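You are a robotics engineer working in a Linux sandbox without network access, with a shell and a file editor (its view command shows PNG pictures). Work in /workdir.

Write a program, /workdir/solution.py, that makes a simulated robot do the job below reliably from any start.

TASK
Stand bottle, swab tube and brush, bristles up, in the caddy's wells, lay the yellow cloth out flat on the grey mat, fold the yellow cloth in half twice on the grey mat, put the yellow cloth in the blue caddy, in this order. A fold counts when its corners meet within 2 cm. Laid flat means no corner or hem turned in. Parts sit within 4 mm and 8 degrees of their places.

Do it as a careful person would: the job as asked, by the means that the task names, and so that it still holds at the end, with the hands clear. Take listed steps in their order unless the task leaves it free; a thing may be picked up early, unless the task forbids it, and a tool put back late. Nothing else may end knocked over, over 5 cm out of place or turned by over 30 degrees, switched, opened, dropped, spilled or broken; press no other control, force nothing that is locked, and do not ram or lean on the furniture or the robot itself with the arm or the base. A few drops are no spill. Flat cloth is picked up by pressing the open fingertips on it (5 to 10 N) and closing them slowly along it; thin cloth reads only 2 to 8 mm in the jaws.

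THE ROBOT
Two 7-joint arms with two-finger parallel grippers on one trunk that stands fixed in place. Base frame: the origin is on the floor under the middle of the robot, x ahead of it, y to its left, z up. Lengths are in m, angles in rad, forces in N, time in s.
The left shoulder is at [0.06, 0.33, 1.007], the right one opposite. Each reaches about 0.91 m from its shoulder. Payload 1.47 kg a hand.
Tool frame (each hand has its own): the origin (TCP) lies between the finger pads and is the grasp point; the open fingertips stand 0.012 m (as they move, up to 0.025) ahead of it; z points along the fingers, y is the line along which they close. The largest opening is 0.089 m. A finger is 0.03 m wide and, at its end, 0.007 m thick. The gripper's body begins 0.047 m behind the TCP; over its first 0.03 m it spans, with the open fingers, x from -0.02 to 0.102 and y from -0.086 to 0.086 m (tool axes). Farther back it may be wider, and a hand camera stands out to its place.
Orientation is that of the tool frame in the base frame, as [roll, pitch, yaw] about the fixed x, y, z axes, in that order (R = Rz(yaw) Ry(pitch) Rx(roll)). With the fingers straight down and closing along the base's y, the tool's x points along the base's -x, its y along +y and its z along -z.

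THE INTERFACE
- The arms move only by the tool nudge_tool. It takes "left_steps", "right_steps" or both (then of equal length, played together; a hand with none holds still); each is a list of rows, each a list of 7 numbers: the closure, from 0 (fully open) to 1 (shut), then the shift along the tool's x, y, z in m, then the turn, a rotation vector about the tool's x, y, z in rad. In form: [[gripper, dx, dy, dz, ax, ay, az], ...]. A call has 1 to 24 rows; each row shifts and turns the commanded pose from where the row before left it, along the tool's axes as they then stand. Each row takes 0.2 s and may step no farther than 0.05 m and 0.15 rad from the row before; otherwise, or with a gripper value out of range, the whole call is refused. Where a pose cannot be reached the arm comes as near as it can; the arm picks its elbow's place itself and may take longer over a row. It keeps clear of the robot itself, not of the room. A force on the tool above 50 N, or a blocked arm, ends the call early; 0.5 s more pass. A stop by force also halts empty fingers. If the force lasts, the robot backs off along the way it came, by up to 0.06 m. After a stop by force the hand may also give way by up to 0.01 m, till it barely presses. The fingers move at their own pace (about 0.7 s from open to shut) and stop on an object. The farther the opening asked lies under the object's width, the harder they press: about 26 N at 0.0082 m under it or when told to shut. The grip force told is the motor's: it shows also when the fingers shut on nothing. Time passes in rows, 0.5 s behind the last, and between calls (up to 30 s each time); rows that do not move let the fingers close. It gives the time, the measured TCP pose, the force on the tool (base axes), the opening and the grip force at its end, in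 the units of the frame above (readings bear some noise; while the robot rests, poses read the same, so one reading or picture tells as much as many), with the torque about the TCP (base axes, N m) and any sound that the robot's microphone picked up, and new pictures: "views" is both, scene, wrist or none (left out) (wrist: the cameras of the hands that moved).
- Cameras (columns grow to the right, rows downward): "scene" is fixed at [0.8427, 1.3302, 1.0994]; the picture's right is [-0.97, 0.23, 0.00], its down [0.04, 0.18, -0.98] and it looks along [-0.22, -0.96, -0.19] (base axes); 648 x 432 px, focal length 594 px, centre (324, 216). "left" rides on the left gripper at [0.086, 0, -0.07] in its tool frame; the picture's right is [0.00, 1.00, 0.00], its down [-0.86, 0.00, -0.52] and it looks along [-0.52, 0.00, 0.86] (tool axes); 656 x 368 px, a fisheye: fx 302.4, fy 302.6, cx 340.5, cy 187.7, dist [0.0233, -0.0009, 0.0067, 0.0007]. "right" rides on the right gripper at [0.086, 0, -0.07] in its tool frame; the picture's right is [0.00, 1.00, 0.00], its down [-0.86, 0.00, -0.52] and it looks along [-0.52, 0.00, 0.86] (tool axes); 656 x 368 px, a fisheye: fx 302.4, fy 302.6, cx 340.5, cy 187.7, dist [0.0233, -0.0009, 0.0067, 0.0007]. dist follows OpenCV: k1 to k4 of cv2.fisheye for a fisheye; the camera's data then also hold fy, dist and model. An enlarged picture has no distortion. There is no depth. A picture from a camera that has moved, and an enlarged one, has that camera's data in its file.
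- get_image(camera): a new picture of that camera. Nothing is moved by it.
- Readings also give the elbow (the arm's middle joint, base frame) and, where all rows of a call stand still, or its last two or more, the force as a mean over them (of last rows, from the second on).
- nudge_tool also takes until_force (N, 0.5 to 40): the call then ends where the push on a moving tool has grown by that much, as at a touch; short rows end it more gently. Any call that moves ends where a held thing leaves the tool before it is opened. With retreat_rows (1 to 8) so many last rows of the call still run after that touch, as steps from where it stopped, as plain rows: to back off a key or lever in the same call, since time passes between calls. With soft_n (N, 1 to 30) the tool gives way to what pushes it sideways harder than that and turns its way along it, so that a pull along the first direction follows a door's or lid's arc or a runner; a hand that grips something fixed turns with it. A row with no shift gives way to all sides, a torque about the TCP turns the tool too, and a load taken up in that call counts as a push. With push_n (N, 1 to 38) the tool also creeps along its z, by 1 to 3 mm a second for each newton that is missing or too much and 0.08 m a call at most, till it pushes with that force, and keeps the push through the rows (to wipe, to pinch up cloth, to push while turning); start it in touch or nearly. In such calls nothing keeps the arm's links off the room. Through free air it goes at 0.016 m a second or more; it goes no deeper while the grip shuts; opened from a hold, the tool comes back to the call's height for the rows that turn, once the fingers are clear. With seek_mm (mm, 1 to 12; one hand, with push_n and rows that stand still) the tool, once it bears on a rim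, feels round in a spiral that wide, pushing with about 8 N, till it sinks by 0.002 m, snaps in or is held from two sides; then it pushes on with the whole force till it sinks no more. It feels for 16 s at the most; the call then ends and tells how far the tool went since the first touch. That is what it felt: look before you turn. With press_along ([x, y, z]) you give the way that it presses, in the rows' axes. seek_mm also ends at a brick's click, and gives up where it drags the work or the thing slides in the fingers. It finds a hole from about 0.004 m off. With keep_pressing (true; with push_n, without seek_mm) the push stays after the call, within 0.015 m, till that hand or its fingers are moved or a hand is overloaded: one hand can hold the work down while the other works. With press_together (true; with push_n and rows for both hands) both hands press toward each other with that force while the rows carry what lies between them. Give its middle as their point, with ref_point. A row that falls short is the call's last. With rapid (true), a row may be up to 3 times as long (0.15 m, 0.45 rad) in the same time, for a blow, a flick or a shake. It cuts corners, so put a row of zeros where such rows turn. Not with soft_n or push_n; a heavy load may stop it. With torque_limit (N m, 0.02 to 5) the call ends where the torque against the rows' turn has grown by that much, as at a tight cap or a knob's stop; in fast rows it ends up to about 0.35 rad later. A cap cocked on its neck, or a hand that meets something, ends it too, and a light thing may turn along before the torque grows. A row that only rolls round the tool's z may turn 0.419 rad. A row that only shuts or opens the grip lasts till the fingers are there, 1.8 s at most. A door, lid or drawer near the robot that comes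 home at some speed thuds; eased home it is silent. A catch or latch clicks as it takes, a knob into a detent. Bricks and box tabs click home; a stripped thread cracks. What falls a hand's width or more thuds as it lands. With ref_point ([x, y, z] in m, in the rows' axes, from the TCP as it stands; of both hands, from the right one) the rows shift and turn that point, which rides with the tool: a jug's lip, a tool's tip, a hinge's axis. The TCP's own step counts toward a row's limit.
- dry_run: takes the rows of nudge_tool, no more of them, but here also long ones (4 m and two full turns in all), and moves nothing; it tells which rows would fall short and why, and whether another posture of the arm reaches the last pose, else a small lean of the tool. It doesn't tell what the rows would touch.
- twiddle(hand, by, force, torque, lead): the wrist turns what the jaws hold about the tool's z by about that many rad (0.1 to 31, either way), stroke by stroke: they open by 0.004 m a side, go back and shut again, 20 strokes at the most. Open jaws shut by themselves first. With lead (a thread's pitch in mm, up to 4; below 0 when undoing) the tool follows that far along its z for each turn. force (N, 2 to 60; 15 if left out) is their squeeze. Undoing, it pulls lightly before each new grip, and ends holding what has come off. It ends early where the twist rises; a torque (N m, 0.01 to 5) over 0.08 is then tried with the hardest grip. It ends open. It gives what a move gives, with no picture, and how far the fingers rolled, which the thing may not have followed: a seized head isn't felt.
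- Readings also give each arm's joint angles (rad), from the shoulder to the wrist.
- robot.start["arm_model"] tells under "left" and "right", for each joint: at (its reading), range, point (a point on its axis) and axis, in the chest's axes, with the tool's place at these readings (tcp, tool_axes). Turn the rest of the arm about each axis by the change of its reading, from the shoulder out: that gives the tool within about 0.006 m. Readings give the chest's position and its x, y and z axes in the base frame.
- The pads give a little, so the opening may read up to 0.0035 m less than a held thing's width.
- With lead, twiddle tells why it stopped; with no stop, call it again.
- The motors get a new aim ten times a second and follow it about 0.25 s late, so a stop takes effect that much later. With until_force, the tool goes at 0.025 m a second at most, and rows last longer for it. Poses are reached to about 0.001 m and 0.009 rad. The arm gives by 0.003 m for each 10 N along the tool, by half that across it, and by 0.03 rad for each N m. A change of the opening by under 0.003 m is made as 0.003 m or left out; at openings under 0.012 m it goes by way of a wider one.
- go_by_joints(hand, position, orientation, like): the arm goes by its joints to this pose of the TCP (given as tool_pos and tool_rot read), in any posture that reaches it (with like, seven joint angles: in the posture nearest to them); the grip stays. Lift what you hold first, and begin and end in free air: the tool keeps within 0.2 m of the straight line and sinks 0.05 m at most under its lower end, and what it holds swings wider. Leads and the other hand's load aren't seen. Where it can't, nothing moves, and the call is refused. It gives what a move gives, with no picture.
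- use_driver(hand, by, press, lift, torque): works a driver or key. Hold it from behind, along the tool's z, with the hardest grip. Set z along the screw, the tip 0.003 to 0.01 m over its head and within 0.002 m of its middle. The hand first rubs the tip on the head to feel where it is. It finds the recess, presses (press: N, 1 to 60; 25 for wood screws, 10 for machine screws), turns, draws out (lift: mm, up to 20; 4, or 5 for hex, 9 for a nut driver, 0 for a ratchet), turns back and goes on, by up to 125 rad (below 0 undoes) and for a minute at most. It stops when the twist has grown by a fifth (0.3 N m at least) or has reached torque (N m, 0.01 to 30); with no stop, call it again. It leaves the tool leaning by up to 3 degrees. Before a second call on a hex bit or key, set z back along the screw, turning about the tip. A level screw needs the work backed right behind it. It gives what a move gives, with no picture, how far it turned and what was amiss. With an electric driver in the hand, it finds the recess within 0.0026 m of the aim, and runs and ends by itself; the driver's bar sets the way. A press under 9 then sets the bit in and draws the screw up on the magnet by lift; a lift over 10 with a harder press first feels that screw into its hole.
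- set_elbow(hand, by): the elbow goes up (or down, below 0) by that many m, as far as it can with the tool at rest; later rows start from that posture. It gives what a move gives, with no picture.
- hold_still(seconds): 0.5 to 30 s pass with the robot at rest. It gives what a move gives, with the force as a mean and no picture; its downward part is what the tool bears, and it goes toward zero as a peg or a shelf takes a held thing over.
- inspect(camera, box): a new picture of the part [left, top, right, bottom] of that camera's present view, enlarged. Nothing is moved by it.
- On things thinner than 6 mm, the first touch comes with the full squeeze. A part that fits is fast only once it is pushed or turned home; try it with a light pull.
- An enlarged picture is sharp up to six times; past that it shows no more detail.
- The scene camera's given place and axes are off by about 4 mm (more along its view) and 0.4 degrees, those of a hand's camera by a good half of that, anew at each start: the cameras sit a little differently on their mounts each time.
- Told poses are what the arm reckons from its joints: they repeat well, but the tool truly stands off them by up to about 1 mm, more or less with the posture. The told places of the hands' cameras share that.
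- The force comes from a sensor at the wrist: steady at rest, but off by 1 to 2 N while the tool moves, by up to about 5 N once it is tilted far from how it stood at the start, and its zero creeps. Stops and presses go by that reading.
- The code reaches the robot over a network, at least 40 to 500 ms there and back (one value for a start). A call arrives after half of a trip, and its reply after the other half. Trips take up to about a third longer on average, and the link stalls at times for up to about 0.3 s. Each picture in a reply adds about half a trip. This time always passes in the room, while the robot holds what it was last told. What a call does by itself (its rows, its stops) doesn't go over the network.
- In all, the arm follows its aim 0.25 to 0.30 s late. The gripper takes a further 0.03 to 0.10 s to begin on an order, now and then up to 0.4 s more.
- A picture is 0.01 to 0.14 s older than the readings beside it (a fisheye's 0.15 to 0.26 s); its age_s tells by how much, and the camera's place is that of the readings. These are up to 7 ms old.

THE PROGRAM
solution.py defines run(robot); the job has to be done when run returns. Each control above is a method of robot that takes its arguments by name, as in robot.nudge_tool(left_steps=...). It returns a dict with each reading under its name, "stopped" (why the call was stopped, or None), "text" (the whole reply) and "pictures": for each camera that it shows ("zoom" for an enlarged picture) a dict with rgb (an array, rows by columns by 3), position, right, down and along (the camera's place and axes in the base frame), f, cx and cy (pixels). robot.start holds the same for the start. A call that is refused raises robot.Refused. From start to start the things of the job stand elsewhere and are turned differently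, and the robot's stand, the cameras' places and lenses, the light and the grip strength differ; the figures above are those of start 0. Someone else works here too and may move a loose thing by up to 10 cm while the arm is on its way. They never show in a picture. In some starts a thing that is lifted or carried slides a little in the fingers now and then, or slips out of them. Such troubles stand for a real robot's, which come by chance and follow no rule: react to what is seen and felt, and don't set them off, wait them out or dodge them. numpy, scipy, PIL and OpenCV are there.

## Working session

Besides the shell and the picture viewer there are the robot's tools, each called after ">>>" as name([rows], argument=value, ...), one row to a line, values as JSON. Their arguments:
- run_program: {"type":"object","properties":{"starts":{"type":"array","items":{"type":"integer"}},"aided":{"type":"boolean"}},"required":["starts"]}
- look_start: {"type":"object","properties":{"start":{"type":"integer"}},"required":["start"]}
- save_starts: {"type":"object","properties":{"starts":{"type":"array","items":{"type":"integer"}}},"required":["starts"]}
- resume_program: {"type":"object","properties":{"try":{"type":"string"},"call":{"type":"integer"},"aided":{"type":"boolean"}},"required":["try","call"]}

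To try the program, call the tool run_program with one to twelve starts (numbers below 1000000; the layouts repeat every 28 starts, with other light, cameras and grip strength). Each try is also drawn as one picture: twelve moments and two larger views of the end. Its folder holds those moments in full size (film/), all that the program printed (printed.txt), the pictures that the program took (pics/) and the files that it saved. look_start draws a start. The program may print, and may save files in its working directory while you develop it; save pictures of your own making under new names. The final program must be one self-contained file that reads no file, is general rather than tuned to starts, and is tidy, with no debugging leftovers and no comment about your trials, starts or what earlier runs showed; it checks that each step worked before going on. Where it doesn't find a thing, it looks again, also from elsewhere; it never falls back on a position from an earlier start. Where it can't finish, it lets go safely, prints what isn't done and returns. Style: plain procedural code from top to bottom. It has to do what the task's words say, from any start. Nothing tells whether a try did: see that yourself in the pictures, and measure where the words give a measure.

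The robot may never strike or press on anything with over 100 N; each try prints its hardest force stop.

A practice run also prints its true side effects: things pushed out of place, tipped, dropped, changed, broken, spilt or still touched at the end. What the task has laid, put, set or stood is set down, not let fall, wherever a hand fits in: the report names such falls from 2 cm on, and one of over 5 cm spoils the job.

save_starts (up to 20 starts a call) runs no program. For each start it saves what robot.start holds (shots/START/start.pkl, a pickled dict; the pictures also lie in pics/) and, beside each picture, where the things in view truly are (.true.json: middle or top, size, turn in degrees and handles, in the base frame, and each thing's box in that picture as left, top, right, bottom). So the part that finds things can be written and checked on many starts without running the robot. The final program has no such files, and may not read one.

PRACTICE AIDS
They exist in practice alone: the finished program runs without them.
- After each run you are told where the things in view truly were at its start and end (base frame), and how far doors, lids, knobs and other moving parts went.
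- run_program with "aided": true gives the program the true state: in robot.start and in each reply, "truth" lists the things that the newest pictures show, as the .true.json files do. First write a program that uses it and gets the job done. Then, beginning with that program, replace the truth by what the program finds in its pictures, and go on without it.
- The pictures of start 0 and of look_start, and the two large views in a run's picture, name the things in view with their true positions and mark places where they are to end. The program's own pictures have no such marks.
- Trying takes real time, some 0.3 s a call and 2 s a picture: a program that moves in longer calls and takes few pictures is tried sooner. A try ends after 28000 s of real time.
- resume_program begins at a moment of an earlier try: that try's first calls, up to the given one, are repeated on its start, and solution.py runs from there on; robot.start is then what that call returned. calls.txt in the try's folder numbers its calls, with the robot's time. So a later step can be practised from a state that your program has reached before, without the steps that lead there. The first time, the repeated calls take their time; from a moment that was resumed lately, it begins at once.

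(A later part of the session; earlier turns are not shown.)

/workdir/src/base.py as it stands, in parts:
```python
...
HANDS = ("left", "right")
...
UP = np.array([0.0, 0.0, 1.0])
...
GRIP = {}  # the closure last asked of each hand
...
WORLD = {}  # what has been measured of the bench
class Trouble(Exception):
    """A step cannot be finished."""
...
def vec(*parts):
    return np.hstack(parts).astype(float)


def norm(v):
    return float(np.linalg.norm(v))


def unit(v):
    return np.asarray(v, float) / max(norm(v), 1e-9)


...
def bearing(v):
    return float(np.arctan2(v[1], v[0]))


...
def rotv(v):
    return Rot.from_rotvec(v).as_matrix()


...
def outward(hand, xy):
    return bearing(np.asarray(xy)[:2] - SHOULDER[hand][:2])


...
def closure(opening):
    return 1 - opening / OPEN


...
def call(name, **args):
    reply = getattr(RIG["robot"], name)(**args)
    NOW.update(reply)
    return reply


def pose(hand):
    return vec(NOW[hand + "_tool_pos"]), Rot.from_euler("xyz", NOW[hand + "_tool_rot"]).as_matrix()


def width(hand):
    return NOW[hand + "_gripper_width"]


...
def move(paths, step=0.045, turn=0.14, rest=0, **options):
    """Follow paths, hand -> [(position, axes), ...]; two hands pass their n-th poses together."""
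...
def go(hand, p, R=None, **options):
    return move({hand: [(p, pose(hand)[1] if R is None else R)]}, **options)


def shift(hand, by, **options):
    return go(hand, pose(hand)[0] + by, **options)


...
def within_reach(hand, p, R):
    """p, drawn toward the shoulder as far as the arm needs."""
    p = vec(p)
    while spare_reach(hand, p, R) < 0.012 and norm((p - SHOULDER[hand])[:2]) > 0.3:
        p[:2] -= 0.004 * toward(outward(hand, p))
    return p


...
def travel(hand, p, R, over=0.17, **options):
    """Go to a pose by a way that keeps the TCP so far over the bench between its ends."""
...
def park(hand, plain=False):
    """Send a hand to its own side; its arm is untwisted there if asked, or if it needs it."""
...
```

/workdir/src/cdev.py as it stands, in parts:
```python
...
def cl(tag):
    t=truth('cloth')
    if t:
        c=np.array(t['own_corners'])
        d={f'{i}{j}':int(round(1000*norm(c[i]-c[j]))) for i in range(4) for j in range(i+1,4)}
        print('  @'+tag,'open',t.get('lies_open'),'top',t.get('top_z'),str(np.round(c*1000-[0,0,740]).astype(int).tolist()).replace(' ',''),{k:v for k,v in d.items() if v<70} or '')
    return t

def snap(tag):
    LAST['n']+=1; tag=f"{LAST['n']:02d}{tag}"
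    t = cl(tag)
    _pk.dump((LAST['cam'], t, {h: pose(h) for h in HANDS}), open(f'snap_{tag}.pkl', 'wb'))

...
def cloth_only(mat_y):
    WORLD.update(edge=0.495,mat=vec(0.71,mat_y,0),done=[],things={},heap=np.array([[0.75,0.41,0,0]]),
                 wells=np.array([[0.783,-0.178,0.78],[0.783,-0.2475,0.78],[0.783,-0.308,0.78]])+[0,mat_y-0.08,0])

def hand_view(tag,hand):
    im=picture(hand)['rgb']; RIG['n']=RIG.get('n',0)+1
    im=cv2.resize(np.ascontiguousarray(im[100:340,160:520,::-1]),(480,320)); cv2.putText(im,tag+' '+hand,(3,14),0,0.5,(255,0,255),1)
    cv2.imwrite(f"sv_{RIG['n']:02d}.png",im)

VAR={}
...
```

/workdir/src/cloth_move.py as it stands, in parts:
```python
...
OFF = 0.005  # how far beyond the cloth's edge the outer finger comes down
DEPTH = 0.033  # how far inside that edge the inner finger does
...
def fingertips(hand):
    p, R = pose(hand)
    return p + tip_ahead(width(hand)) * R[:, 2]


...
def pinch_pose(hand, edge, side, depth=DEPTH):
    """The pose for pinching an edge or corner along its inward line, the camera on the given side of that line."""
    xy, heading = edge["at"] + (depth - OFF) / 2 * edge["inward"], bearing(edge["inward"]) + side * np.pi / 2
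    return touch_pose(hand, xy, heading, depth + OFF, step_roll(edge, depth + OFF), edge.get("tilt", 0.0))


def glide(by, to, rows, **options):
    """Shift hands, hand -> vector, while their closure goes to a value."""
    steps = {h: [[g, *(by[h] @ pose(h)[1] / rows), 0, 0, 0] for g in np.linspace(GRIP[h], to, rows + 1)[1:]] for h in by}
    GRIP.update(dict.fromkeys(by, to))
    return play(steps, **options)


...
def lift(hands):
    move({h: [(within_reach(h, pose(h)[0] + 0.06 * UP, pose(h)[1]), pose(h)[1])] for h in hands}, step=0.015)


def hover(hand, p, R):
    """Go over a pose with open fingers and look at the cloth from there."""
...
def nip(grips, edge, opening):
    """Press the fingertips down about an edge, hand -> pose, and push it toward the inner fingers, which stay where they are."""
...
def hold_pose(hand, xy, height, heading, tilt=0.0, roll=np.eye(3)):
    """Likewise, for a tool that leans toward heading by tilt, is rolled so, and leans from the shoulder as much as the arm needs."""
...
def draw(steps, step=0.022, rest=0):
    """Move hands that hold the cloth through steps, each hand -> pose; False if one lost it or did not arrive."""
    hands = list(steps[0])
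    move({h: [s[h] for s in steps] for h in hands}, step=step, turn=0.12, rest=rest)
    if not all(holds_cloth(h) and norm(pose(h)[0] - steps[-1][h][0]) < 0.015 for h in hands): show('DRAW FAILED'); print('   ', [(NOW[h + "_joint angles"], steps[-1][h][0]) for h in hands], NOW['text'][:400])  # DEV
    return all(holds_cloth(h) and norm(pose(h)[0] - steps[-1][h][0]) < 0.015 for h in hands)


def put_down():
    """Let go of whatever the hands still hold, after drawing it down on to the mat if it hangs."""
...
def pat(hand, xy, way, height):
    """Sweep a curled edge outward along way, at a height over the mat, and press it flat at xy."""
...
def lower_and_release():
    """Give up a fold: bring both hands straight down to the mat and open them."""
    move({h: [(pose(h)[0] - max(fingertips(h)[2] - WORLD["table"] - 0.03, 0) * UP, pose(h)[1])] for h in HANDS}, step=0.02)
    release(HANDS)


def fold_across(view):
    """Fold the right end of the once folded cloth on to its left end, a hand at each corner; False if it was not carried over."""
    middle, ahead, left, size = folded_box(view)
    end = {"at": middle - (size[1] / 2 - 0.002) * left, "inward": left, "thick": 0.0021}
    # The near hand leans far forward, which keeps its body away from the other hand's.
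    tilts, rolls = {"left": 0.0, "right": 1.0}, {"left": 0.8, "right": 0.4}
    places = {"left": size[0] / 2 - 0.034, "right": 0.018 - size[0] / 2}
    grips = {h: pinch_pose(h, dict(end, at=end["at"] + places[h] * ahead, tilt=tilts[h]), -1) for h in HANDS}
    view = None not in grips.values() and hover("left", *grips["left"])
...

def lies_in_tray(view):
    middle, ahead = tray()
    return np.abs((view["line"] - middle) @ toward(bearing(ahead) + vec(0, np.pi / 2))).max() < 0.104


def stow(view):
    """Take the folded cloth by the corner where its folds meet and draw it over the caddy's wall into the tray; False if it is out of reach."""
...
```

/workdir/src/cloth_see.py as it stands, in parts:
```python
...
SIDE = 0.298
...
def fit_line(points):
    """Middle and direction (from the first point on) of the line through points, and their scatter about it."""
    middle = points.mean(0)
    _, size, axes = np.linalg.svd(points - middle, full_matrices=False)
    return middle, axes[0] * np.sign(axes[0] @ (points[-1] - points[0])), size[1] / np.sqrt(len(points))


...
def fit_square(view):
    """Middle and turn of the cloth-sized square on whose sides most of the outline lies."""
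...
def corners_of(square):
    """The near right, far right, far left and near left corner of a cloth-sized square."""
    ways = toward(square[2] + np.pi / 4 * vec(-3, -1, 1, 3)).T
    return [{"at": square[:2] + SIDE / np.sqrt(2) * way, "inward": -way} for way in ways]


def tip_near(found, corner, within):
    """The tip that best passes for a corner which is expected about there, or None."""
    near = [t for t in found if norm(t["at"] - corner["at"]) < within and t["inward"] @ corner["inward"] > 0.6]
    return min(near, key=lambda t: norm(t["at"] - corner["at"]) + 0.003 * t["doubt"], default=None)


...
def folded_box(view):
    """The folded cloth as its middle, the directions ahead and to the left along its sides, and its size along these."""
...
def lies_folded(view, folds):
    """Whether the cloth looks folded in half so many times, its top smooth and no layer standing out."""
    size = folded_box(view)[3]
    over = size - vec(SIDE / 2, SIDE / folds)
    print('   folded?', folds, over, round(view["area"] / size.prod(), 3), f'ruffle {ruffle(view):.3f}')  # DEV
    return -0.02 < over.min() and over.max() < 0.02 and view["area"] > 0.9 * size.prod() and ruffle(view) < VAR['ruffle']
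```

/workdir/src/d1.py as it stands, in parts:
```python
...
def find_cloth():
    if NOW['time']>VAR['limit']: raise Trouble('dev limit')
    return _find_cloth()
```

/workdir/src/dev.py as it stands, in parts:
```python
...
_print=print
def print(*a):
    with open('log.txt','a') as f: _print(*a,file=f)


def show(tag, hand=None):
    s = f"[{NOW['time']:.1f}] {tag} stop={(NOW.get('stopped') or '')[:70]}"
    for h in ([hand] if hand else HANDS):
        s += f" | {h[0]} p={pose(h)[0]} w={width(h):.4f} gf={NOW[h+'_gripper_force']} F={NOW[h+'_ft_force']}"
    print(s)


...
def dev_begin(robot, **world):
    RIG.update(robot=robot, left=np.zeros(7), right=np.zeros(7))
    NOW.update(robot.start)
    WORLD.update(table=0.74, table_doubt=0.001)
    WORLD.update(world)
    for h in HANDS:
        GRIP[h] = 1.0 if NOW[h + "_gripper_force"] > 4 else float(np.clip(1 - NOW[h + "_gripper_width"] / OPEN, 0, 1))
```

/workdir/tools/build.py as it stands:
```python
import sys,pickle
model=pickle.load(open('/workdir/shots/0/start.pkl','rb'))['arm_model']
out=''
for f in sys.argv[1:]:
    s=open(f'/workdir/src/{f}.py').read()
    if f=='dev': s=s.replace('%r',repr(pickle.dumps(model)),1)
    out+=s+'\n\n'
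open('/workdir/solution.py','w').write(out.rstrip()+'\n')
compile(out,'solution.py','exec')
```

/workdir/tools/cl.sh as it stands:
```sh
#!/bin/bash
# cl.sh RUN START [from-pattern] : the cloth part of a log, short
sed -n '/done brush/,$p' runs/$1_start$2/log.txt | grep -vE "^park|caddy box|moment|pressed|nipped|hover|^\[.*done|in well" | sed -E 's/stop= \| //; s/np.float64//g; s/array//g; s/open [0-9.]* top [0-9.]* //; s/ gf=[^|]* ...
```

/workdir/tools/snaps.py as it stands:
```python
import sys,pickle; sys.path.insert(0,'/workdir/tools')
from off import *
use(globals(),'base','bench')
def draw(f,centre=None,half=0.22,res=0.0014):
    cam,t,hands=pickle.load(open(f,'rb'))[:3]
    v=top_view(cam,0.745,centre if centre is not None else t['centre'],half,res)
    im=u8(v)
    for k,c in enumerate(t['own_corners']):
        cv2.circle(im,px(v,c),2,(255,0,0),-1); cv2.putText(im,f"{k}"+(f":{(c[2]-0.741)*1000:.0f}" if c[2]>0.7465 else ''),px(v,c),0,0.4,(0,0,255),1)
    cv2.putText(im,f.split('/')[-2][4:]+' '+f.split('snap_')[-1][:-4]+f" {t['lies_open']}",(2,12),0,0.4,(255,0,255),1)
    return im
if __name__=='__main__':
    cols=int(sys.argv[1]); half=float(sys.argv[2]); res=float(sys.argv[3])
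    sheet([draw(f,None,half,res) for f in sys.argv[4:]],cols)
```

```bash
cd /workdir; cp src/cloth_move.py src/old_cloth_move6.py; python3 - <<'E'
import re
s=open('src/cloth_move.py').read()
old=s[s.index('def fold_across(view):'):s.index('def lies_in_tray(view):')]
new='''def fold_across(view, depth):
    """Fold the right end of the once folded cloth on to its left end, a hand at each corner; False if it was not carried over."""
    middle, ahead, left, size = folded_box(view)
    end = {"at": middle - (size[1] / 2 - 0.002) * left, "inward": left, "thick": 0.0021}
    # The near hand leans far forward, which keeps its body away from the other hand's.
    tilts, rolls = {"left": 0.0, "right": 1.0}, {"left": 0.8, "right": 0.4}
    places = {"left": size[0] / 2 - 0.034, "right": 0.018 - size[0] / 2}
    grips = {h: pinch_pose(h, dict(end, at=end["at"] + places[h] * ahead, tilt=tilts[h]), -1, depth) for h in HANDS}
    view = None not in grips.values() and hover("left", *grips["left"])
    if not view or np.linalg.norm(view["line"] - end["at"] - places["left"] * ahead, axis=1).min() > 0.008:
        return False
    p, R = grips["right"]
    GRIP["right"] = 0.0
    travel("right", p + vec(-0.09 * ahead, 0.04), R, over=0.12)
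    go("right", p + 0.04 * UP, R, rest=1)
    done = norm(pose("right")[0] - p) < 0.045
    if done:
        nip(grips, end, depth + OFF)
        starts, run = {h: fingertips(h)[:2] for h in HANDS}, SIDE - 2 * depth - VAR['short']

        def both(t):
            """The hands turn over with the cloth, so that the pinched hem falls open outward."""
            along, height = run / 2 * (1 - np.cos(t) * (1 - 0.08 * np.sin(t))), 0.013 + 0.017 * t / np.pi + 0.095 * np.sin(t)
            turn = np.clip(t / 1.5 - 0.7, 0, 1) * vec(-ahead, 0)
            return {h: hold_pose(h, starts[h] + along * left + 0.005 * t / np.pi * ahead, height, bearing(ahead), tilts[h], rotv(rolls[h] * turn)) for h in HANDS}

        done = draw([{h: (pose(h)[0] + 0.012 * UP, pose(h)[1]) for h in HANDS}], rest=2)
        cl('raised'); show('raised')  # DEV
        done = done and width("left") > 0.0036 and draw([both(t) for t in np.linspace(0.25, np.pi, 12)], 0.02, rest=1)
        cl('down'); show('down')  # DEV
    if done:
        glide({h: VAR['glide'] * pose(h)[1][:, 1] * np.sign(pose(h)[1][1, 1]) for h in HANDS}, closure(VAR['open']), 4)
        cl('opened')  # DEV
        move({h: [(within_reach(h, pose(h)[0] + vec(0.045 * left, VAR['up']), pose(h)[1]), pose(h)[1])] for h in HANDS}, step=0.012)
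        lift(HANDS)
        cl('folded')  # DEV
        WORLD.update(cloth=middle + SIDE / 4 * left, diagonal=unit(ahead + left))
    elif GRIP["right"] == 1:
        lower_and_release()
    shift("right", vec(-0.08 * ahead - 0.05 * left, 0.0))
    park("right")
    return done


'''
s=s.replace(old,new)
open('src/cloth_move.py','w').write(s)
E
cat > src/c21.py <<'E'
def state():
    view = find_cloth(); snap('o'); square = fit_square(view)
    return view, square, [tip_near(view["tips"], corner, 0.07) for corner in corners_of(square)]

def run(robot):
    dev_begin(robot); t0=_tm.time()
    cloth_only(0.08); WORLD.update(heap=np.zeros((0,4)), cloth=vec(0.66,0.08))
    VAR.update(short=0.019,ruffle=0.2,glide=0.0,open=0.036,up=0.03)
    try:
        view,square,corners=state()
        if not lies_folded(view,1) or not fold_across(view,DEPTH): raise Trouble('fold 2')
        view,square,corners=state(); lies_folded(view,2)
        middle, ahead, left, size = folded_box(view)
        xy = middle + (size[0]/2-0.017)*ahead + (size[1]/2-0.009)*left
        hand_view('before','left')
        pat('left', xy, left, 0.015); cl('pat 4N')
        p,R=pose('left')
        for f,t in ((4,0),(8,4),(20,4),(8,20)):
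            go('left',p-0.035*UP,R); go('left',p-0.07*UP,R,step=0.004,until_force=f); 
            if t: call('hold_still',seconds=t)
            show('held','left'); cl('pressed'); go('left',p,R,rest=3); cl(f'pat {f} N {t} s')
        call('hold_still',seconds=20); cl('later')
        view,square,corners=state(); lies_folded(view,2)
    except Trouble as e:
        _print('TROUBLE',e)
    print('real',_tm.time()-t0)
E
python3 tools/build.py base bench items cloth_see cloth_move dev cdev c21
```

```text
(no output)
```

>>> resume_program(try="044_start19", call=112, aided=true)

```text
start 19: the program ran to its end; ended at 390 s after 49 calls; force stops 0; side effects: none; picture: runs/065_start19/film.png
truly, at the start (base frame, m): flux cleaner bottle middle [0.567, 0.319, 0.79], turned -39.0 degrees; swab tube middle [0.614, 0.52, 0.784], turned -151.0 degrees; flux brush middle [0.562, 0.501, 0.747], turned 175.0 degrees; yellow cloth middle [0.752, 0.379, 0.758], its own corners [[0.773, 0.412, 0.741], [0.834, 0.347, 0.742], [0.796, 0.315, 0.759], [0.623, 0.445, 0.741]], 31% lying open; grey mat top [0.71, 0.08, 0.742], turned -90.0 degrees; blue caddy top [0.647, -0.24, 0.744], turned -90.0 degrees; blue caddy middle [0.675, -0.24, 0.76], turned -90.0 degrees
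truly, at the end (base frame, m): flux cleaner bottle middle [0.567, 0.319, 0.79], turned -39.0 degrees; swab tube middle [0.614, 0.52, 0.784], turned -151.0 degrees; flux brush middle [0.562, 0.501, 0.747], turned 175.0 degrees; yellow cloth middle [0.662, 0.156, 0.746], its own corners [[0.73, 0.227, 0.749], [0.737, 0.222, 0.755], [0.738, 0.216, 0.755], [0.729, 0.228, 0.747]], 27% lying open; grey mat top [0.71, 0.08, 0.742], turned -90.0 degrees; blue caddy top [0.647, -0.24, 0.744], turned -90.0 degrees
```

```bash
cd /workdir; grep -vE "^park|moment" runs/065_start19/log.txt | sed -E 's/stop= \| //; s/open [0-9.]* top [0-9.]* //' | cut -c1-190
```

```text
  @01o [[731,232,11],[730,-65,7],[728,-67,7],[729,230,8]] {'03': 4, '12': 3}
   folded? 1 [0.003 0.006] 0.976 ruffle 0.022
[259.1] pressed l p=[ 0.7095 -0.0528  0.7693] w=0.0376 gf=0.0 F=[0.8, 0.3, 4.8]
[259.1] pressed r p=[ 0.5899 -0.0518  0.7687] w=0.0388 gf=1.2 F=[-1.9, -1.5, 6.9]
[261.4] nipped l p=[ 0.7066 -0.0397  0.7697] w=0.0060 gf=3.8 F=[-1.1, -4.3, 7.3]
[261.4] nipped r p=[ 0.5916 -0.0352  0.7686] w=0.0064 gf=6.8 F=[1.3, -3.6, 6.7]
  @raised [[730,228,10],[728,-34,12],[719,-42,3],[728,228,8]] {'03': 3, '12': 15}
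[262.7] raised l p=[ 0.7063 -0.0344  0.7739] w=0.0056 gf=3.3 F=[-0.6, 0.0, -0.2] | r p=[ 0.5904 -0.0329  0.7776] w=0.0060 gf=5.3 F=[1.8, 0.0, 0.4]
  @down [[730,228,10],[733,174,33],[722,158,36],[728,227,8]] {'01': 59, '03': 3, '12': 20, '13': 59}
[270.7] down l p=[0.7171 0.1928 0.7895] w=0.0036 gf=27.7 F=[-0.5, -0.2, -0.3] | r p=[0.5977 0.1832 0.7957] w=0.0056 gf=4.3 F=[1.9, 0.2, 0.8]
  @opened [[729,228,10],[730,186,43],[730,176,40],[728,227,8]] {'01': 53, '02': 60, '03': 2, '12': 10, '13': 54, '23': 60}
  @folded [[729,227,10],[734,215,21],[735,210,23],[728,228,8]] {'01': 17, '02': 22, '03': 2, '12': 5, '13': 19, '23': 24}
  @02o [[729,227,10],[734,215,21],[735,210,23],[728,228,8]] {'01': 17, '02': 22, '03': 2, '12': 5, '13': 19, '23': 24}
   folded? 2 [0.0113 0.0004] 0.972 ruffle 0.040
  @pat 4N [[730,227,9],[735,222,16],[737,216,16],[729,228,7]] {'01': 10, '02': 15, '03': 2, '12': 6, '13': 12, '23': 17}
[309.9] held stop=stopped in row 9 (left hand): the force on the tool changed by as much | l p=[0.7264 0.2216 0.7702] w=0.0032 gf=0.2 F=[-0.8, 0.4, 1.7]
  @pressed [[730,228,3],[736,225,4],[738,215,5],[729,228,3]] {'01': 7, '02': 15, '03': 1, '12': 10, '13': 8, '23': 16}
  @pat 4 N 0 s [[730,227,9],[735,222,16],[737,216,15],[728,228,7]] {'01': 10, '02': 14, '03': 3, '12': 6, '13': 13, '23': 17}
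[321.3] held l p=[0.7267 0.2216 0.7702] w=0.0032 gf=0.0 F=[0.1, -0.1, 2.3]
  @pressed [[730,228,3],[736,225,4],[738,215,5],[729,228,3]] {'01': 7, '02': 15, '03': 1, '12': 10, '13': 8, '23': 16}
  @pat 8 N 4 s [[730,227,9],[735,222,16],[737,216,15],[728,228,7]] {'01': 10, '02': 14, '03': 3, '12': 6, '13': 13, '23': 17}
[332.6] held l p=[0.7274 0.2201 0.7688] w=0.0036 gf=0.1 F=[-4.8, -0.7, 11.5]
  @pressed [[731,228,3],[737,225,4],[739,216,5],[730,228,2]] {'01': 7, '02': 15, '03': 1, '12': 9, '13': 8, '23': 15}
  @pat 20 N 4 s [[730,227,9],[736,222,15],[738,216,15],[729,228,7]] {'01': 10, '02': 15, '03': 2, '12': 6, '13': 12, '23': 17}
[360.3] held l p=[0.7261 0.2223 0.7705] w=0.0032 gf=0.1 F=[0.7, 0.1, 2.3]
  @pressed [[731,227,3],[737,225,4],[738,216,5],[730,228,2]] {'01': 6, '02': 13, '03': 2, '12': 9, '13': 8, '23': 15}
  @pat 8 N 20 s [[730,227,9],[737,222,15],[738,216,15],[729,228,7]] {'01': 10, '02': 15, '03': 2, '12': 6, '13': 13, '23': 17}
  @later [[730,227,9],[737,222,15],[738,216,15],[729,228,7]] {'01': 10, '02': 15, '03': 2, '12': 6, '13': 13, '23': 17}
  @03o [[730,227,9],[737,222,15],[738,216,15],[729,228,7]] {'01': 10, '02': 15, '03': 2, '12': 6, '13': 13, '23': 17}
   folded? 2 [0.0129 0.    ] 0.972 ruffle 0.023
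real 355.3491430282593
```

```bash
cd /workdir; cat > tools/f4.py <<'E'
import sys,re,glob,numpy as np
# per second fold: where things are along x, relative to the far hand
for run in sys.argv[1:]:
  for f in sorted(glob.glob(f'/workdir/runs/{run}_*/log.txt'),key=lambda f:int(f.split('start')[1].split('/')[0])):
    L=open(f).read().splitlines(); last=None; st=None
    P=lambda l,h: np.array([float(x) for x in re.search(h+r' p=\[([^\]]*)\]',l).group(1).split()])*1000
    for l in L:
        m=re.search(r'@(\w+|in tray) open.*?(\[\[.*\]\])',l)
        if 'folded? 1' in l: st=last; top=np.argsort(last[:,1])[:2]; bot=np.argsort(last[:,1])[2:]
        if st is not None and '] nipped' in l and ' l p=' in l: n=P(l,'l')
        if st is not None and '] nipped' in l and ' r p=' in l: nr=P(l,'r')
        if st is not None and '] down' in l: d=P(l,'l'); dr=P(l,'r')
        if not m: continue
        last=np.array(eval(m.group(2)))
        if st is not None and m.group(1)=='folded':
            print(f.split('/')[-2], 'start top-hand %.0f'%(st[top,0].mean()-n[0]), 'end top-hand %.0f'%(last[top,0].mean()-d[0]), 'hand moved %.0f %.0f'%(d[0]-n[0],dr[0]-nr[0]), 'bot-top start %.0f'%(st[bot,0].mean()-st[top,0].mean()), 'bot moved %.0f'%(last[bot,0].mean()-st[bot,0].mean()), 'err %.0f'%(last[top,0].mean()-last[bot,0].mean()), 'dy hands %.0f %.0f'%(n[1]-nr[1],d[1]-dr[1])); st=None
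E
python3 tools/f4.py 05? 065
```

```text
059_start0 start top-hand 22 end top-hand 15 hand moved 0 -4 bot-top start -0 bot moved 2 err -8 dy hands 0 14
059_start3 start top-hand 27 end top-hand 16 hand moved 3 0 bot-top start -0 bot moved -2 err -6 dy hands -3 9
059_start4 start top-hand 24 end top-hand -34 hand moved 4 1 bot-top start -1 bot moved 2 err -55 dy hands -4 9
059_start6 start top-hand 25 end top-hand -47 hand moved 4 1 bot-top start 0 bot moved 3 err -71 dy hands -4 9
059_start7 start top-hand 24 end top-hand 18 hand moved 6 3 bot-top start 4 bot moved -1 err -2 dy hands -7 7
059_start8 start top-hand 25 end top-hand 18 hand moved -2 -1 bot-top start -0 bot moved 2 err -10 dy hands -3 12
059_start9 start top-hand 31 end top-hand 26 hand moved -3 -2 bot-top start -4 bot moved 0 err -4 dy hands -1 12
059_start10 start top-hand 26 end top-hand 18 hand moved 3 -1 bot-top start -2 bot moved 4 err -7 dy hands -1 12Traceback (most recent call last):
  File "/workdir/tools/f4.py", line 12, in <module>
    if st is not None and '] down' in l: d=P(l,'l'); dr=P(l,'r')
                                                        ~^^^^^^^
  File "/workdir/tools/f4.py", line 6, in <lambda>
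    P=lambda l,h: np.array([float(x) for x in re.search(h+r' p=\[([^\]]*)\]',l).group(1).split()])*1000
                                              ^^^^^^^^^^^^^^^^^^^^^^^^^^^^^^^^^^^^^^^
AttributeError: 'NoneType' object has no attribute 'group'
```

```bash
cd /workdir; python3 - <<'E'
s=open('src/cloth_move.py').read()
s=s.replace('''    middle, ahead, left, size = folded_box(view)
    end = {"at": middle - (size[1] / 2 - 0.002) * left, "inward": left, "thick": 0.0021}
''','''    middle, ahead, left, size = folded_box(view)
    end = {"at": middle - (size[1] / 2 - 0.002) * left, "inward": left, "thick": 0.0021}
    line = view["line"] - middle
    hems = fit_line(line[(np.abs(line @ left) < size[1] / 2 - 0.025) & (line @ ahead > 0)])[1]
    way = unit(hems / (hems @ left) + 0.03 * ahead)
''')
s=s.replace("starts[h] + along * left + 0.005 * t / np.pi * ahead,","starts[h] + along * way,")
open('src/cloth_move.py','w').write(s)
s=open('src/c21.py').read()
a=s.index("        p,R=pose('left')"); b=s.index("        view,square,corners=state(); lies_folded(view,2)\n    except")
s=s[:a]+s[b:]
s=s.replace("short=0.019","short=0.012").replace("fold_across(view,DEPTH)","fold_across(view,0.04)").replace("        hand_view('before','left')\n","")
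s=s.replace("lies_folded(view,2)\n    except","lies_folded(view,2)\n        stow(view); put_down(); state()\n    except")
open('src/c21.py','w').write(s)
E
cat > tools/l.sh <<'E'
#!/bin/bash
grep -vE "^park|moment|caddy box" runs/$1*/log.txt | sed -E 's/stop= \| //; s/open [0-9.]* top [0-9.]* //; s/np.float64//g; s/array//g' | tr -d "'" | cut -c1-${2:-170}
E
chmod +x tools/l.sh; python3 tools/build.py base bench items cloth_see cloth_move dev cdev c21
```

```text
(no output)
```

>>> resume_program(try="044_start19", call=112, aided=true)

```text
start 19: the program ran to its end; ended at 271 s after 19 calls; force stops 0; side effects: none; picture: runs/066_start19/film.png
truly, at the start (base frame, m): flux cleaner bottle middle [0.567, 0.319, 0.79], turned -39.0 degrees; swab tube middle [0.614, 0.52, 0.784], turned -151.0 degrees; flux brush middle [0.562, 0.501, 0.747], turned 175.0 degrees; yellow cloth middle [0.752, 0.379, 0.758], its own corners [[0.773, 0.412, 0.741], [0.834, 0.347, 0.742], [0.796, 0.315, 0.759], [0.623, 0.445, 0.741]], 31% lying open; grey mat top [0.71, 0.08, 0.742], turned -90.0 degrees; blue caddy top [0.647, -0.24, 0.744], turned -90.0 degrees; blue caddy middle [0.675, -0.24, 0.76], turned -90.0 degrees
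truly, at the end (base frame, m): flux cleaner bottle middle [0.567, 0.319, 0.79], turned -39.0 degrees; swab tube middle [0.614, 0.52, 0.784], turned -151.0 degrees; flux brush middle [0.562, 0.501, 0.747], turned 175.0 degrees; yellow cloth middle [0.66, 0.082, 0.745], its own corners [[0.732, 0.228, 0.75], [0.724, -0.061, 0.757], [0.719, -0.055, 0.755], [0.73, 0.228, 0.748]], 50% lying open; grey mat top [0.71, 0.08, 0.742], turned -90.0 degrees; blue caddy top [0.647, -0.24, 0.744], turned -90.0 degrees; blue caddy middle [0.675, -0.24, 0.76], turned -90.0 degrees
TROUBLE fold 2
```

```bash
cd /workdir; tools/l.sh 066
```

```text
  @01o [[731,232,11],[730,-65,7],[728,-67,7],[729,230,8]] {03: 4, 12: 3}
   folded? 1 [0.003 0.006] 0.976 ruffle 0.020
[258.4] pressed l p=[ 0.7095 -0.0493  0.7686] w=0.0452 gf=0.4 F=[1.1, -0.1, 4.3]
[258.4] pressed r p=[ 0.5901 -0.0482  0.7682] w=0.0456 gf=0.9 F=[-1.9, -1.1, 6.8]
[261.1] nipped l p=[ 0.7075 -0.0325  0.7699] w=0.0068 gf=12.5 F=[-1.6, -3.4, 7.8]
[261.1] nipped r p=[ 0.5923 -0.0272  0.7687] w=0.0036 gf=6.0 F=[2.4, -1.9, 5.8]
  @raised [[732,228,10],[726,-27,19],[718,-26,20],[730,228,8]] {03: 3, 12: 8}
[262.4] raised l p=[ 0.7068 -0.0279  0.7746] w=0.0036 gf=27.9 F=[-1.1, -0.3, 0.6] | r p=[ 0.5916 -0.0265  0.7777] w=0.0036 gf=5.8 F=[2.3, 0.1, 0.6]
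  @down [[732,228,10],[726,-27,19],[718,-26,20],[730,228,8]] {03: 3, 12: 8}
[262.4] down l p=[ 0.7068 -0.0279  0.7746] w=0.0036 gf=27.9 F=[-1.1, -0.3, 0.6] | r p=[ 0.5916 -0.0265  0.7777] w=0.0036 gf=5.8 F=[2.3, 0.1, 0.6]
real 90.15105390548706
```

```bash
cd /workdir; sed -i 's/width("left") > 0.0036/width("left") > 0.003/' src/cloth_move.py; python3 tools/build.py base bench items cloth_see cloth_move dev cdev c21
```

```text
(no output)
```

>>> resume_program(try="044_start19", call=112, aided=true)

```text
start 19: the program ran to its end; ended at 337 s after 46 calls; force stops 0; side effects: none; picture: runs/067_start19/film.png
truly, at the start (base frame, m): flux cleaner bottle middle [0.567, 0.319, 0.79], turned -39.0 degrees; swab tube middle [0.614, 0.52, 0.784], turned -151.0 degrees; flux brush middle [0.562, 0.501, 0.747], turned 175.0 degrees; yellow cloth middle [0.752, 0.379, 0.758], its own corners [[0.773, 0.412, 0.741], [0.834, 0.347, 0.742], [0.796, 0.315, 0.759], [0.623, 0.445, 0.741]], 31% lying open; grey mat top [0.71, 0.08, 0.742], turned -90.0 degrees; blue caddy top [0.647, -0.24, 0.744], turned -90.0 degrees; blue caddy middle [0.675, -0.24, 0.76], turned -90.0 degrees
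truly, at the end (base frame, m): flux cleaner bottle middle [0.567, 0.319, 0.79], turned -39.0 degrees; swab tube middle [0.614, 0.52, 0.784], turned -151.0 degrees; flux brush middle [0.562, 0.501, 0.747], turned 175.0 degrees; yellow cloth middle [0.635, -0.248, 0.749], its own corners [[0.696, -0.167, 0.753], [0.697, -0.173, 0.76], [0.7, -0.185, 0.758], [0.694, -0.168, 0.75]], 26% lying open; grey mat top [0.71, 0.08, 0.742], turned -90.0 degrees; blue caddy top [0.647, -0.24, 0.744], turned -90.0 degrees; blue caddy middle [0.675, -0.24, 0.76], turned -90.0 degrees
```

```bash
cd /workdir; tools/l.sh 067
```

```text
  @01o [[731,232,11],[730,-65,7],[728,-67,7],[729,230,8]] {03: 4, 12: 3}
   folded? 1 [0.003 0.006] 0.976 ruffle 0.020
[258.6] pressed l p=[ 0.7096 -0.049   0.7684] w=0.0452 gf=0.4 F=[0.9, -0.1, 4.7]
[258.6] pressed r p=[ 0.5907 -0.0486  0.768 ] w=0.0456 gf=0.8 F=[-1.9, -1.6, 7.1]
[261.4] nipped l p=[ 0.7076 -0.0322  0.771 ] w=0.0076 gf=13.0 F=[-1.4, -3.6, 7.8]
[261.4] nipped r p=[ 0.5923 -0.0286  0.7687] w=0.0068 gf=8.3 F=[1.1, -2.9, 6.3]
  @raised [[733,226,8],[727,-26,17],[726,-25,10],[730,228,8]] {03: 4, 12: 7}
[263.2] raised l p=[ 0.7065 -0.028   0.7769] w=0.0048 gf=27.9 F=[-2.0, 0.2, 3.3] | r p=[ 0.5914 -0.027   0.7778] w=0.0060 gf=6.5 F=[1.7, -0.1, 0.5]
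  @down [[733,225,8],[736,178,32],[733,171,25],[730,226,8]] {01: 53, 02: 57, 03: 3, 12: 10, 13: 54, 23: 58}
[271.2] down l p=[0.7202 0.1943 0.7861] w=0.0040 gf=28.1 F=[-1.6, -0.4, 0.1] | r p=[0.5996 0.1832 0.7957] w=0.0044 gf=27.9 F=[2.9, 0.6, 0.8]
  @opened [[733,225,8],[734,183,40],[735,179,39],[730,226,8]] {01: 53, 02: 56, 03: 3, 12: 4, 13: 54, 23: 57}
  @folded [[733,225,8],[738,213,22],[739,206,21],[730,226,7]] {01: 19, 02: 24, 03: 3, 12: 7, 13: 21, 23: 26}
  @02o [[733,225,8],[738,213,22],[739,206,21],[730,226,7]] {01: 19, 02: 24, 03: 3, 12: 7, 13: 21, 23: 26}
   folded? 2 [0.0109 0.001 ] 0.97 ruffle 0.042
  @pat 4N [[734,224,8],[738,221,17],[739,210,15],[731,226,7]] {01: 10, 02: 16, 03: 4, 12: 11, 13: 13, 23: 20}
  @03o [[734,224,8],[738,221,17],[739,210,15],[731,226,7]] {01: 10, 02: 16, 03: 4, 12: 11, 13: 13, 23: 20}
   folded? 2 [0.011  0.0011] 0.971 ruffle 0.043
[323.9] corner r p=[0.5961 0.0903 0.768 ] w=0.0027 gf=27.9 F=[-0.4, 0.6, 4.1]
  @in tray [[696,-167,13],[697,-173,21],[700,-185,18],[694,-168,10]] {01: 10, 02: 19, 03: 4, 12: 13, 13: 12, 23: 20}
  @04o [[696,-167,13],[697,-173,20],[700,-185,18],[694,-168,10]] {01: 9, 02: 19, 03: 4, 12: 13, 13: 12, 23: 20}
real 260.4180727005005
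```

```bash
cd /workdir; for s in 0 2 3 4 5 6 7 8 9 10 11; do echo -n "$s: "; sed -n '/done brush/,$p' runs/059_start$s/log.txt | grep -oE "LOOK folds [0-9] area [0-9.]+ t=[0-9]+|^  first|^  pair|^  strokes|span [0-9.]+|ridge|DRAW FAILED" | sed -E 's/LOOK folds ([0-9]) area ([0-9.]+) t=([0-9]+)/| \2(\3)/; s/  first/ONE/; s/  pair/TWO/; s/  strokes/S/; s/span 0//' | tr '\n' ' '; echo; done
```

```text
0: | 0.286(236) ONE .258 | 0.974(323) S | 0.988(343) ridge | 0.496(408) | 0.258(470) | 0.233(501) 
2: | 0.270(287) ONE .258 | 0.645(377) ONE .248 | 0.696(460) ONE .257 | 0.699(538) ONE .319 | 0.539(617) | 0.311(657) ONE | 0.337(704) ONE .258 | 0.616(780) ONE .324 
3: | 0.291(247) ONE .234 | 0.954(325) S | 0.962(347) S | 0.977(372) S | 0.985(394) ridge | 0.496(456) | 0.256(520) | 0.245(556) 
4: | 0.300(252) ONE .245 | 0.965(324) S | 0.983(345) ridge | 0.492(403) | 0.254(462) | 0.323(500) ONE .260 | 0.465(574) ONE .259 | 0.564(647) ONE .317 | 0.464(718) ONE .244 | 0.846(804) S 
5: | 0.290(274) ONE .220 | 0.838(350) S | 0.849(371) S | 0.849(394) S | 0.851(417) TWO .231 | 0.891(470) S | 0.917(491) S | 0.932(516) S | 0.935(536) TWO .251 | 0.990(589) S | 0.996(609) S | 0.998(629) S | 0.999(649) TWO .248 | 0.988(716) S | 1.003(740) S | 1.008(761) S | 1.002(781) TWO .246 
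6: | 0.304(525) ONE .258 | 0.821(612) ONE .259 | 0.946(695) S | 0.983(720) S | 0.994(744) ridge | 0.498(804) 
7: | 0.265(324) ONE .246 | 0.958(409) S | 0.979(433) S | 0.991(458) S | 0.993(480) ridge | 0.500(545) | 0.253(612) | 0.243(650) 
8: | 0.292(454) ONE .247 | 0.992(537) S | 1.008(558) ridge | 0.504(624) | 0.268(687) | 0.254(718) 
9: | 0.318(283) ONE .248 | 0.978(366) S | 0.987(388) S | 0.987(412) ridge | 0.503(476) | 0.255(539) | 0.241(576) 
10: | 0.303(358) ONE .245 | 0.892(448) S | 0.929(476) S | 0.954(500) S | 0.959(528) TWO .259 | 0.968(587) S | 0.978(612) ridge | 0.495(681) | 0.257(752) | 0.245(788) 
11: | 0.282(508) ONE .281 | 0.447(593) ONE | 0.366(640) ONE | 0.362(651) ONE .245 | 0.455(729) | 0.351(771) ONE .333 
```

```bash
cd /workdir; python3 tools/snaps.py 6 0.22 0.0018 runs/059_start2/snap_*o.pkl runs/059_start5/snap_0[1-9]o.pkl; python3 -c "
from PIL import Image; print(Image.open('/workdir/out/t.jpg').size)"
```

```text
(1470, 735)
```

View /workdir/out/t.jpg

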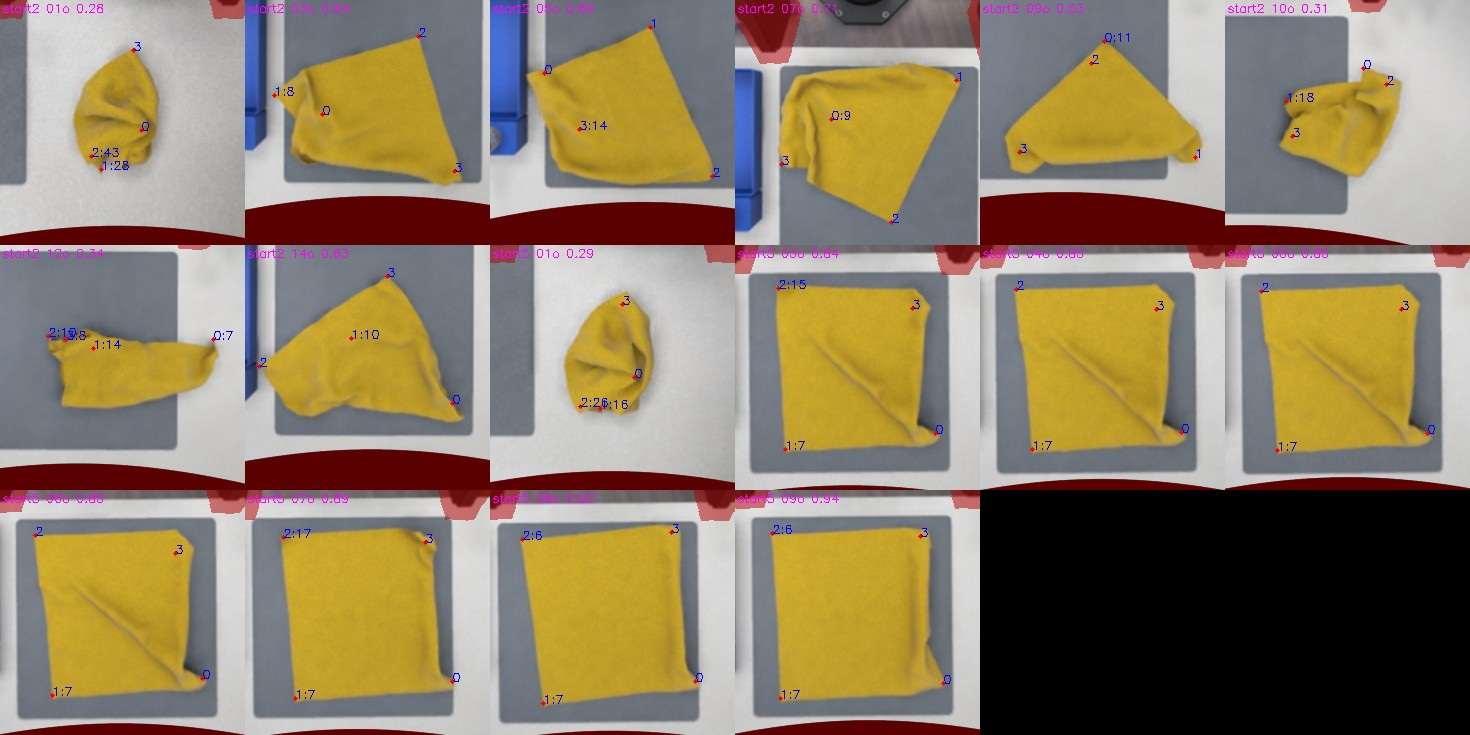

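```bash
cd /workdir; python3 tools/snaps.py 7 0.24 0.0022 runs/059_start11/snap_*.pkl $(ls runs/059_start4/snap_*.pkl | tail -10); tools/cl.sh 059 11 170 | grep -vE "^  @" | head -40
```

```text
 @01o [[803,418,1],[856,328,1],[830,313,6],[647,420,1]] {12: 30}
LOOK folds 0 area 0.282 t=508
 first [.758 .290] 5.1
 pinched left .036 .008
 @02k [[742,6,3],[679,52,3],[674,317,33],[782,178,20]] 
 kite [(([.743, .007]), 0.283, 2.5), (([.795, .036]), 0.26, 4.3)]
 pinched right .036 .001
 span 0.281 pull 0.55
 @03o [[564,-21,13],[731,124,27],[537,209,3],[726,209,19]] 
LOOK folds 0 area 0.447 t=593
 first [.731 .213] 4.0
 pinched left .036 .003
 @04k [[844,67,10],[779,267,1],[687,153,3],[743,290,48]] {13: 64}
 kite []
 @05o [[844,67,10],[778,268,1],[687,153,3],[748,329,26]] 
LOOK folds 0 area 0.366 t=640
 first [.750 .340] 4.8
 @06o [[844,67,10],[778,268,1],[687,153,3],[748,329,26]] 
LOOK folds 0 area 0.362 t=651
 first [.607 .219] 7.3
 pinched left .036 .003
 @07k [[640,28,7],[745,77,17],[672,282,1],[772,169,3]] 
 kite [(([.639, .032]), 0.276, 4.2), (([.735, .053]), 0.237, 5.7), (([.777, .075]), 0.218, 5.5), (([0.605 , .080]), 0.249, 4.1)]
 pinched right .036 .002
 span 0.245 pull 1.45
 @08o [[603,-94,12],[706,20,15],[570,123,3],[704,157,13]] 
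LOOK folds 0 area 0.455 t=729
 pinched left 0.05 .002
 @09o [[788,164,13],[628,115,19],[610,93,3],[752,212,3]] {03: 61, 12: 33}
LOOK folds 0 area 0.351 t=771
 first [.794 .166] 1.9
 pinched left .036 0.002
 @10k [[752,287,22],[706,107,5],[665,-87,5],[698,115,11]] {13: 13}
 kite [(([ .623, -.026]), 0.337, 6.6), (([ .756, -0.012 ]), 0.303, 10.7)]
 pinched right .036 .004
 span 0.333 pull 0.45
Stopped: dev limit
Not put away: yellow cloth
 @end [[580,317,30],[760,129,3],[595,-81,4],[691,86,3]] 
real 1947.4273617267609 sim 851.9
```

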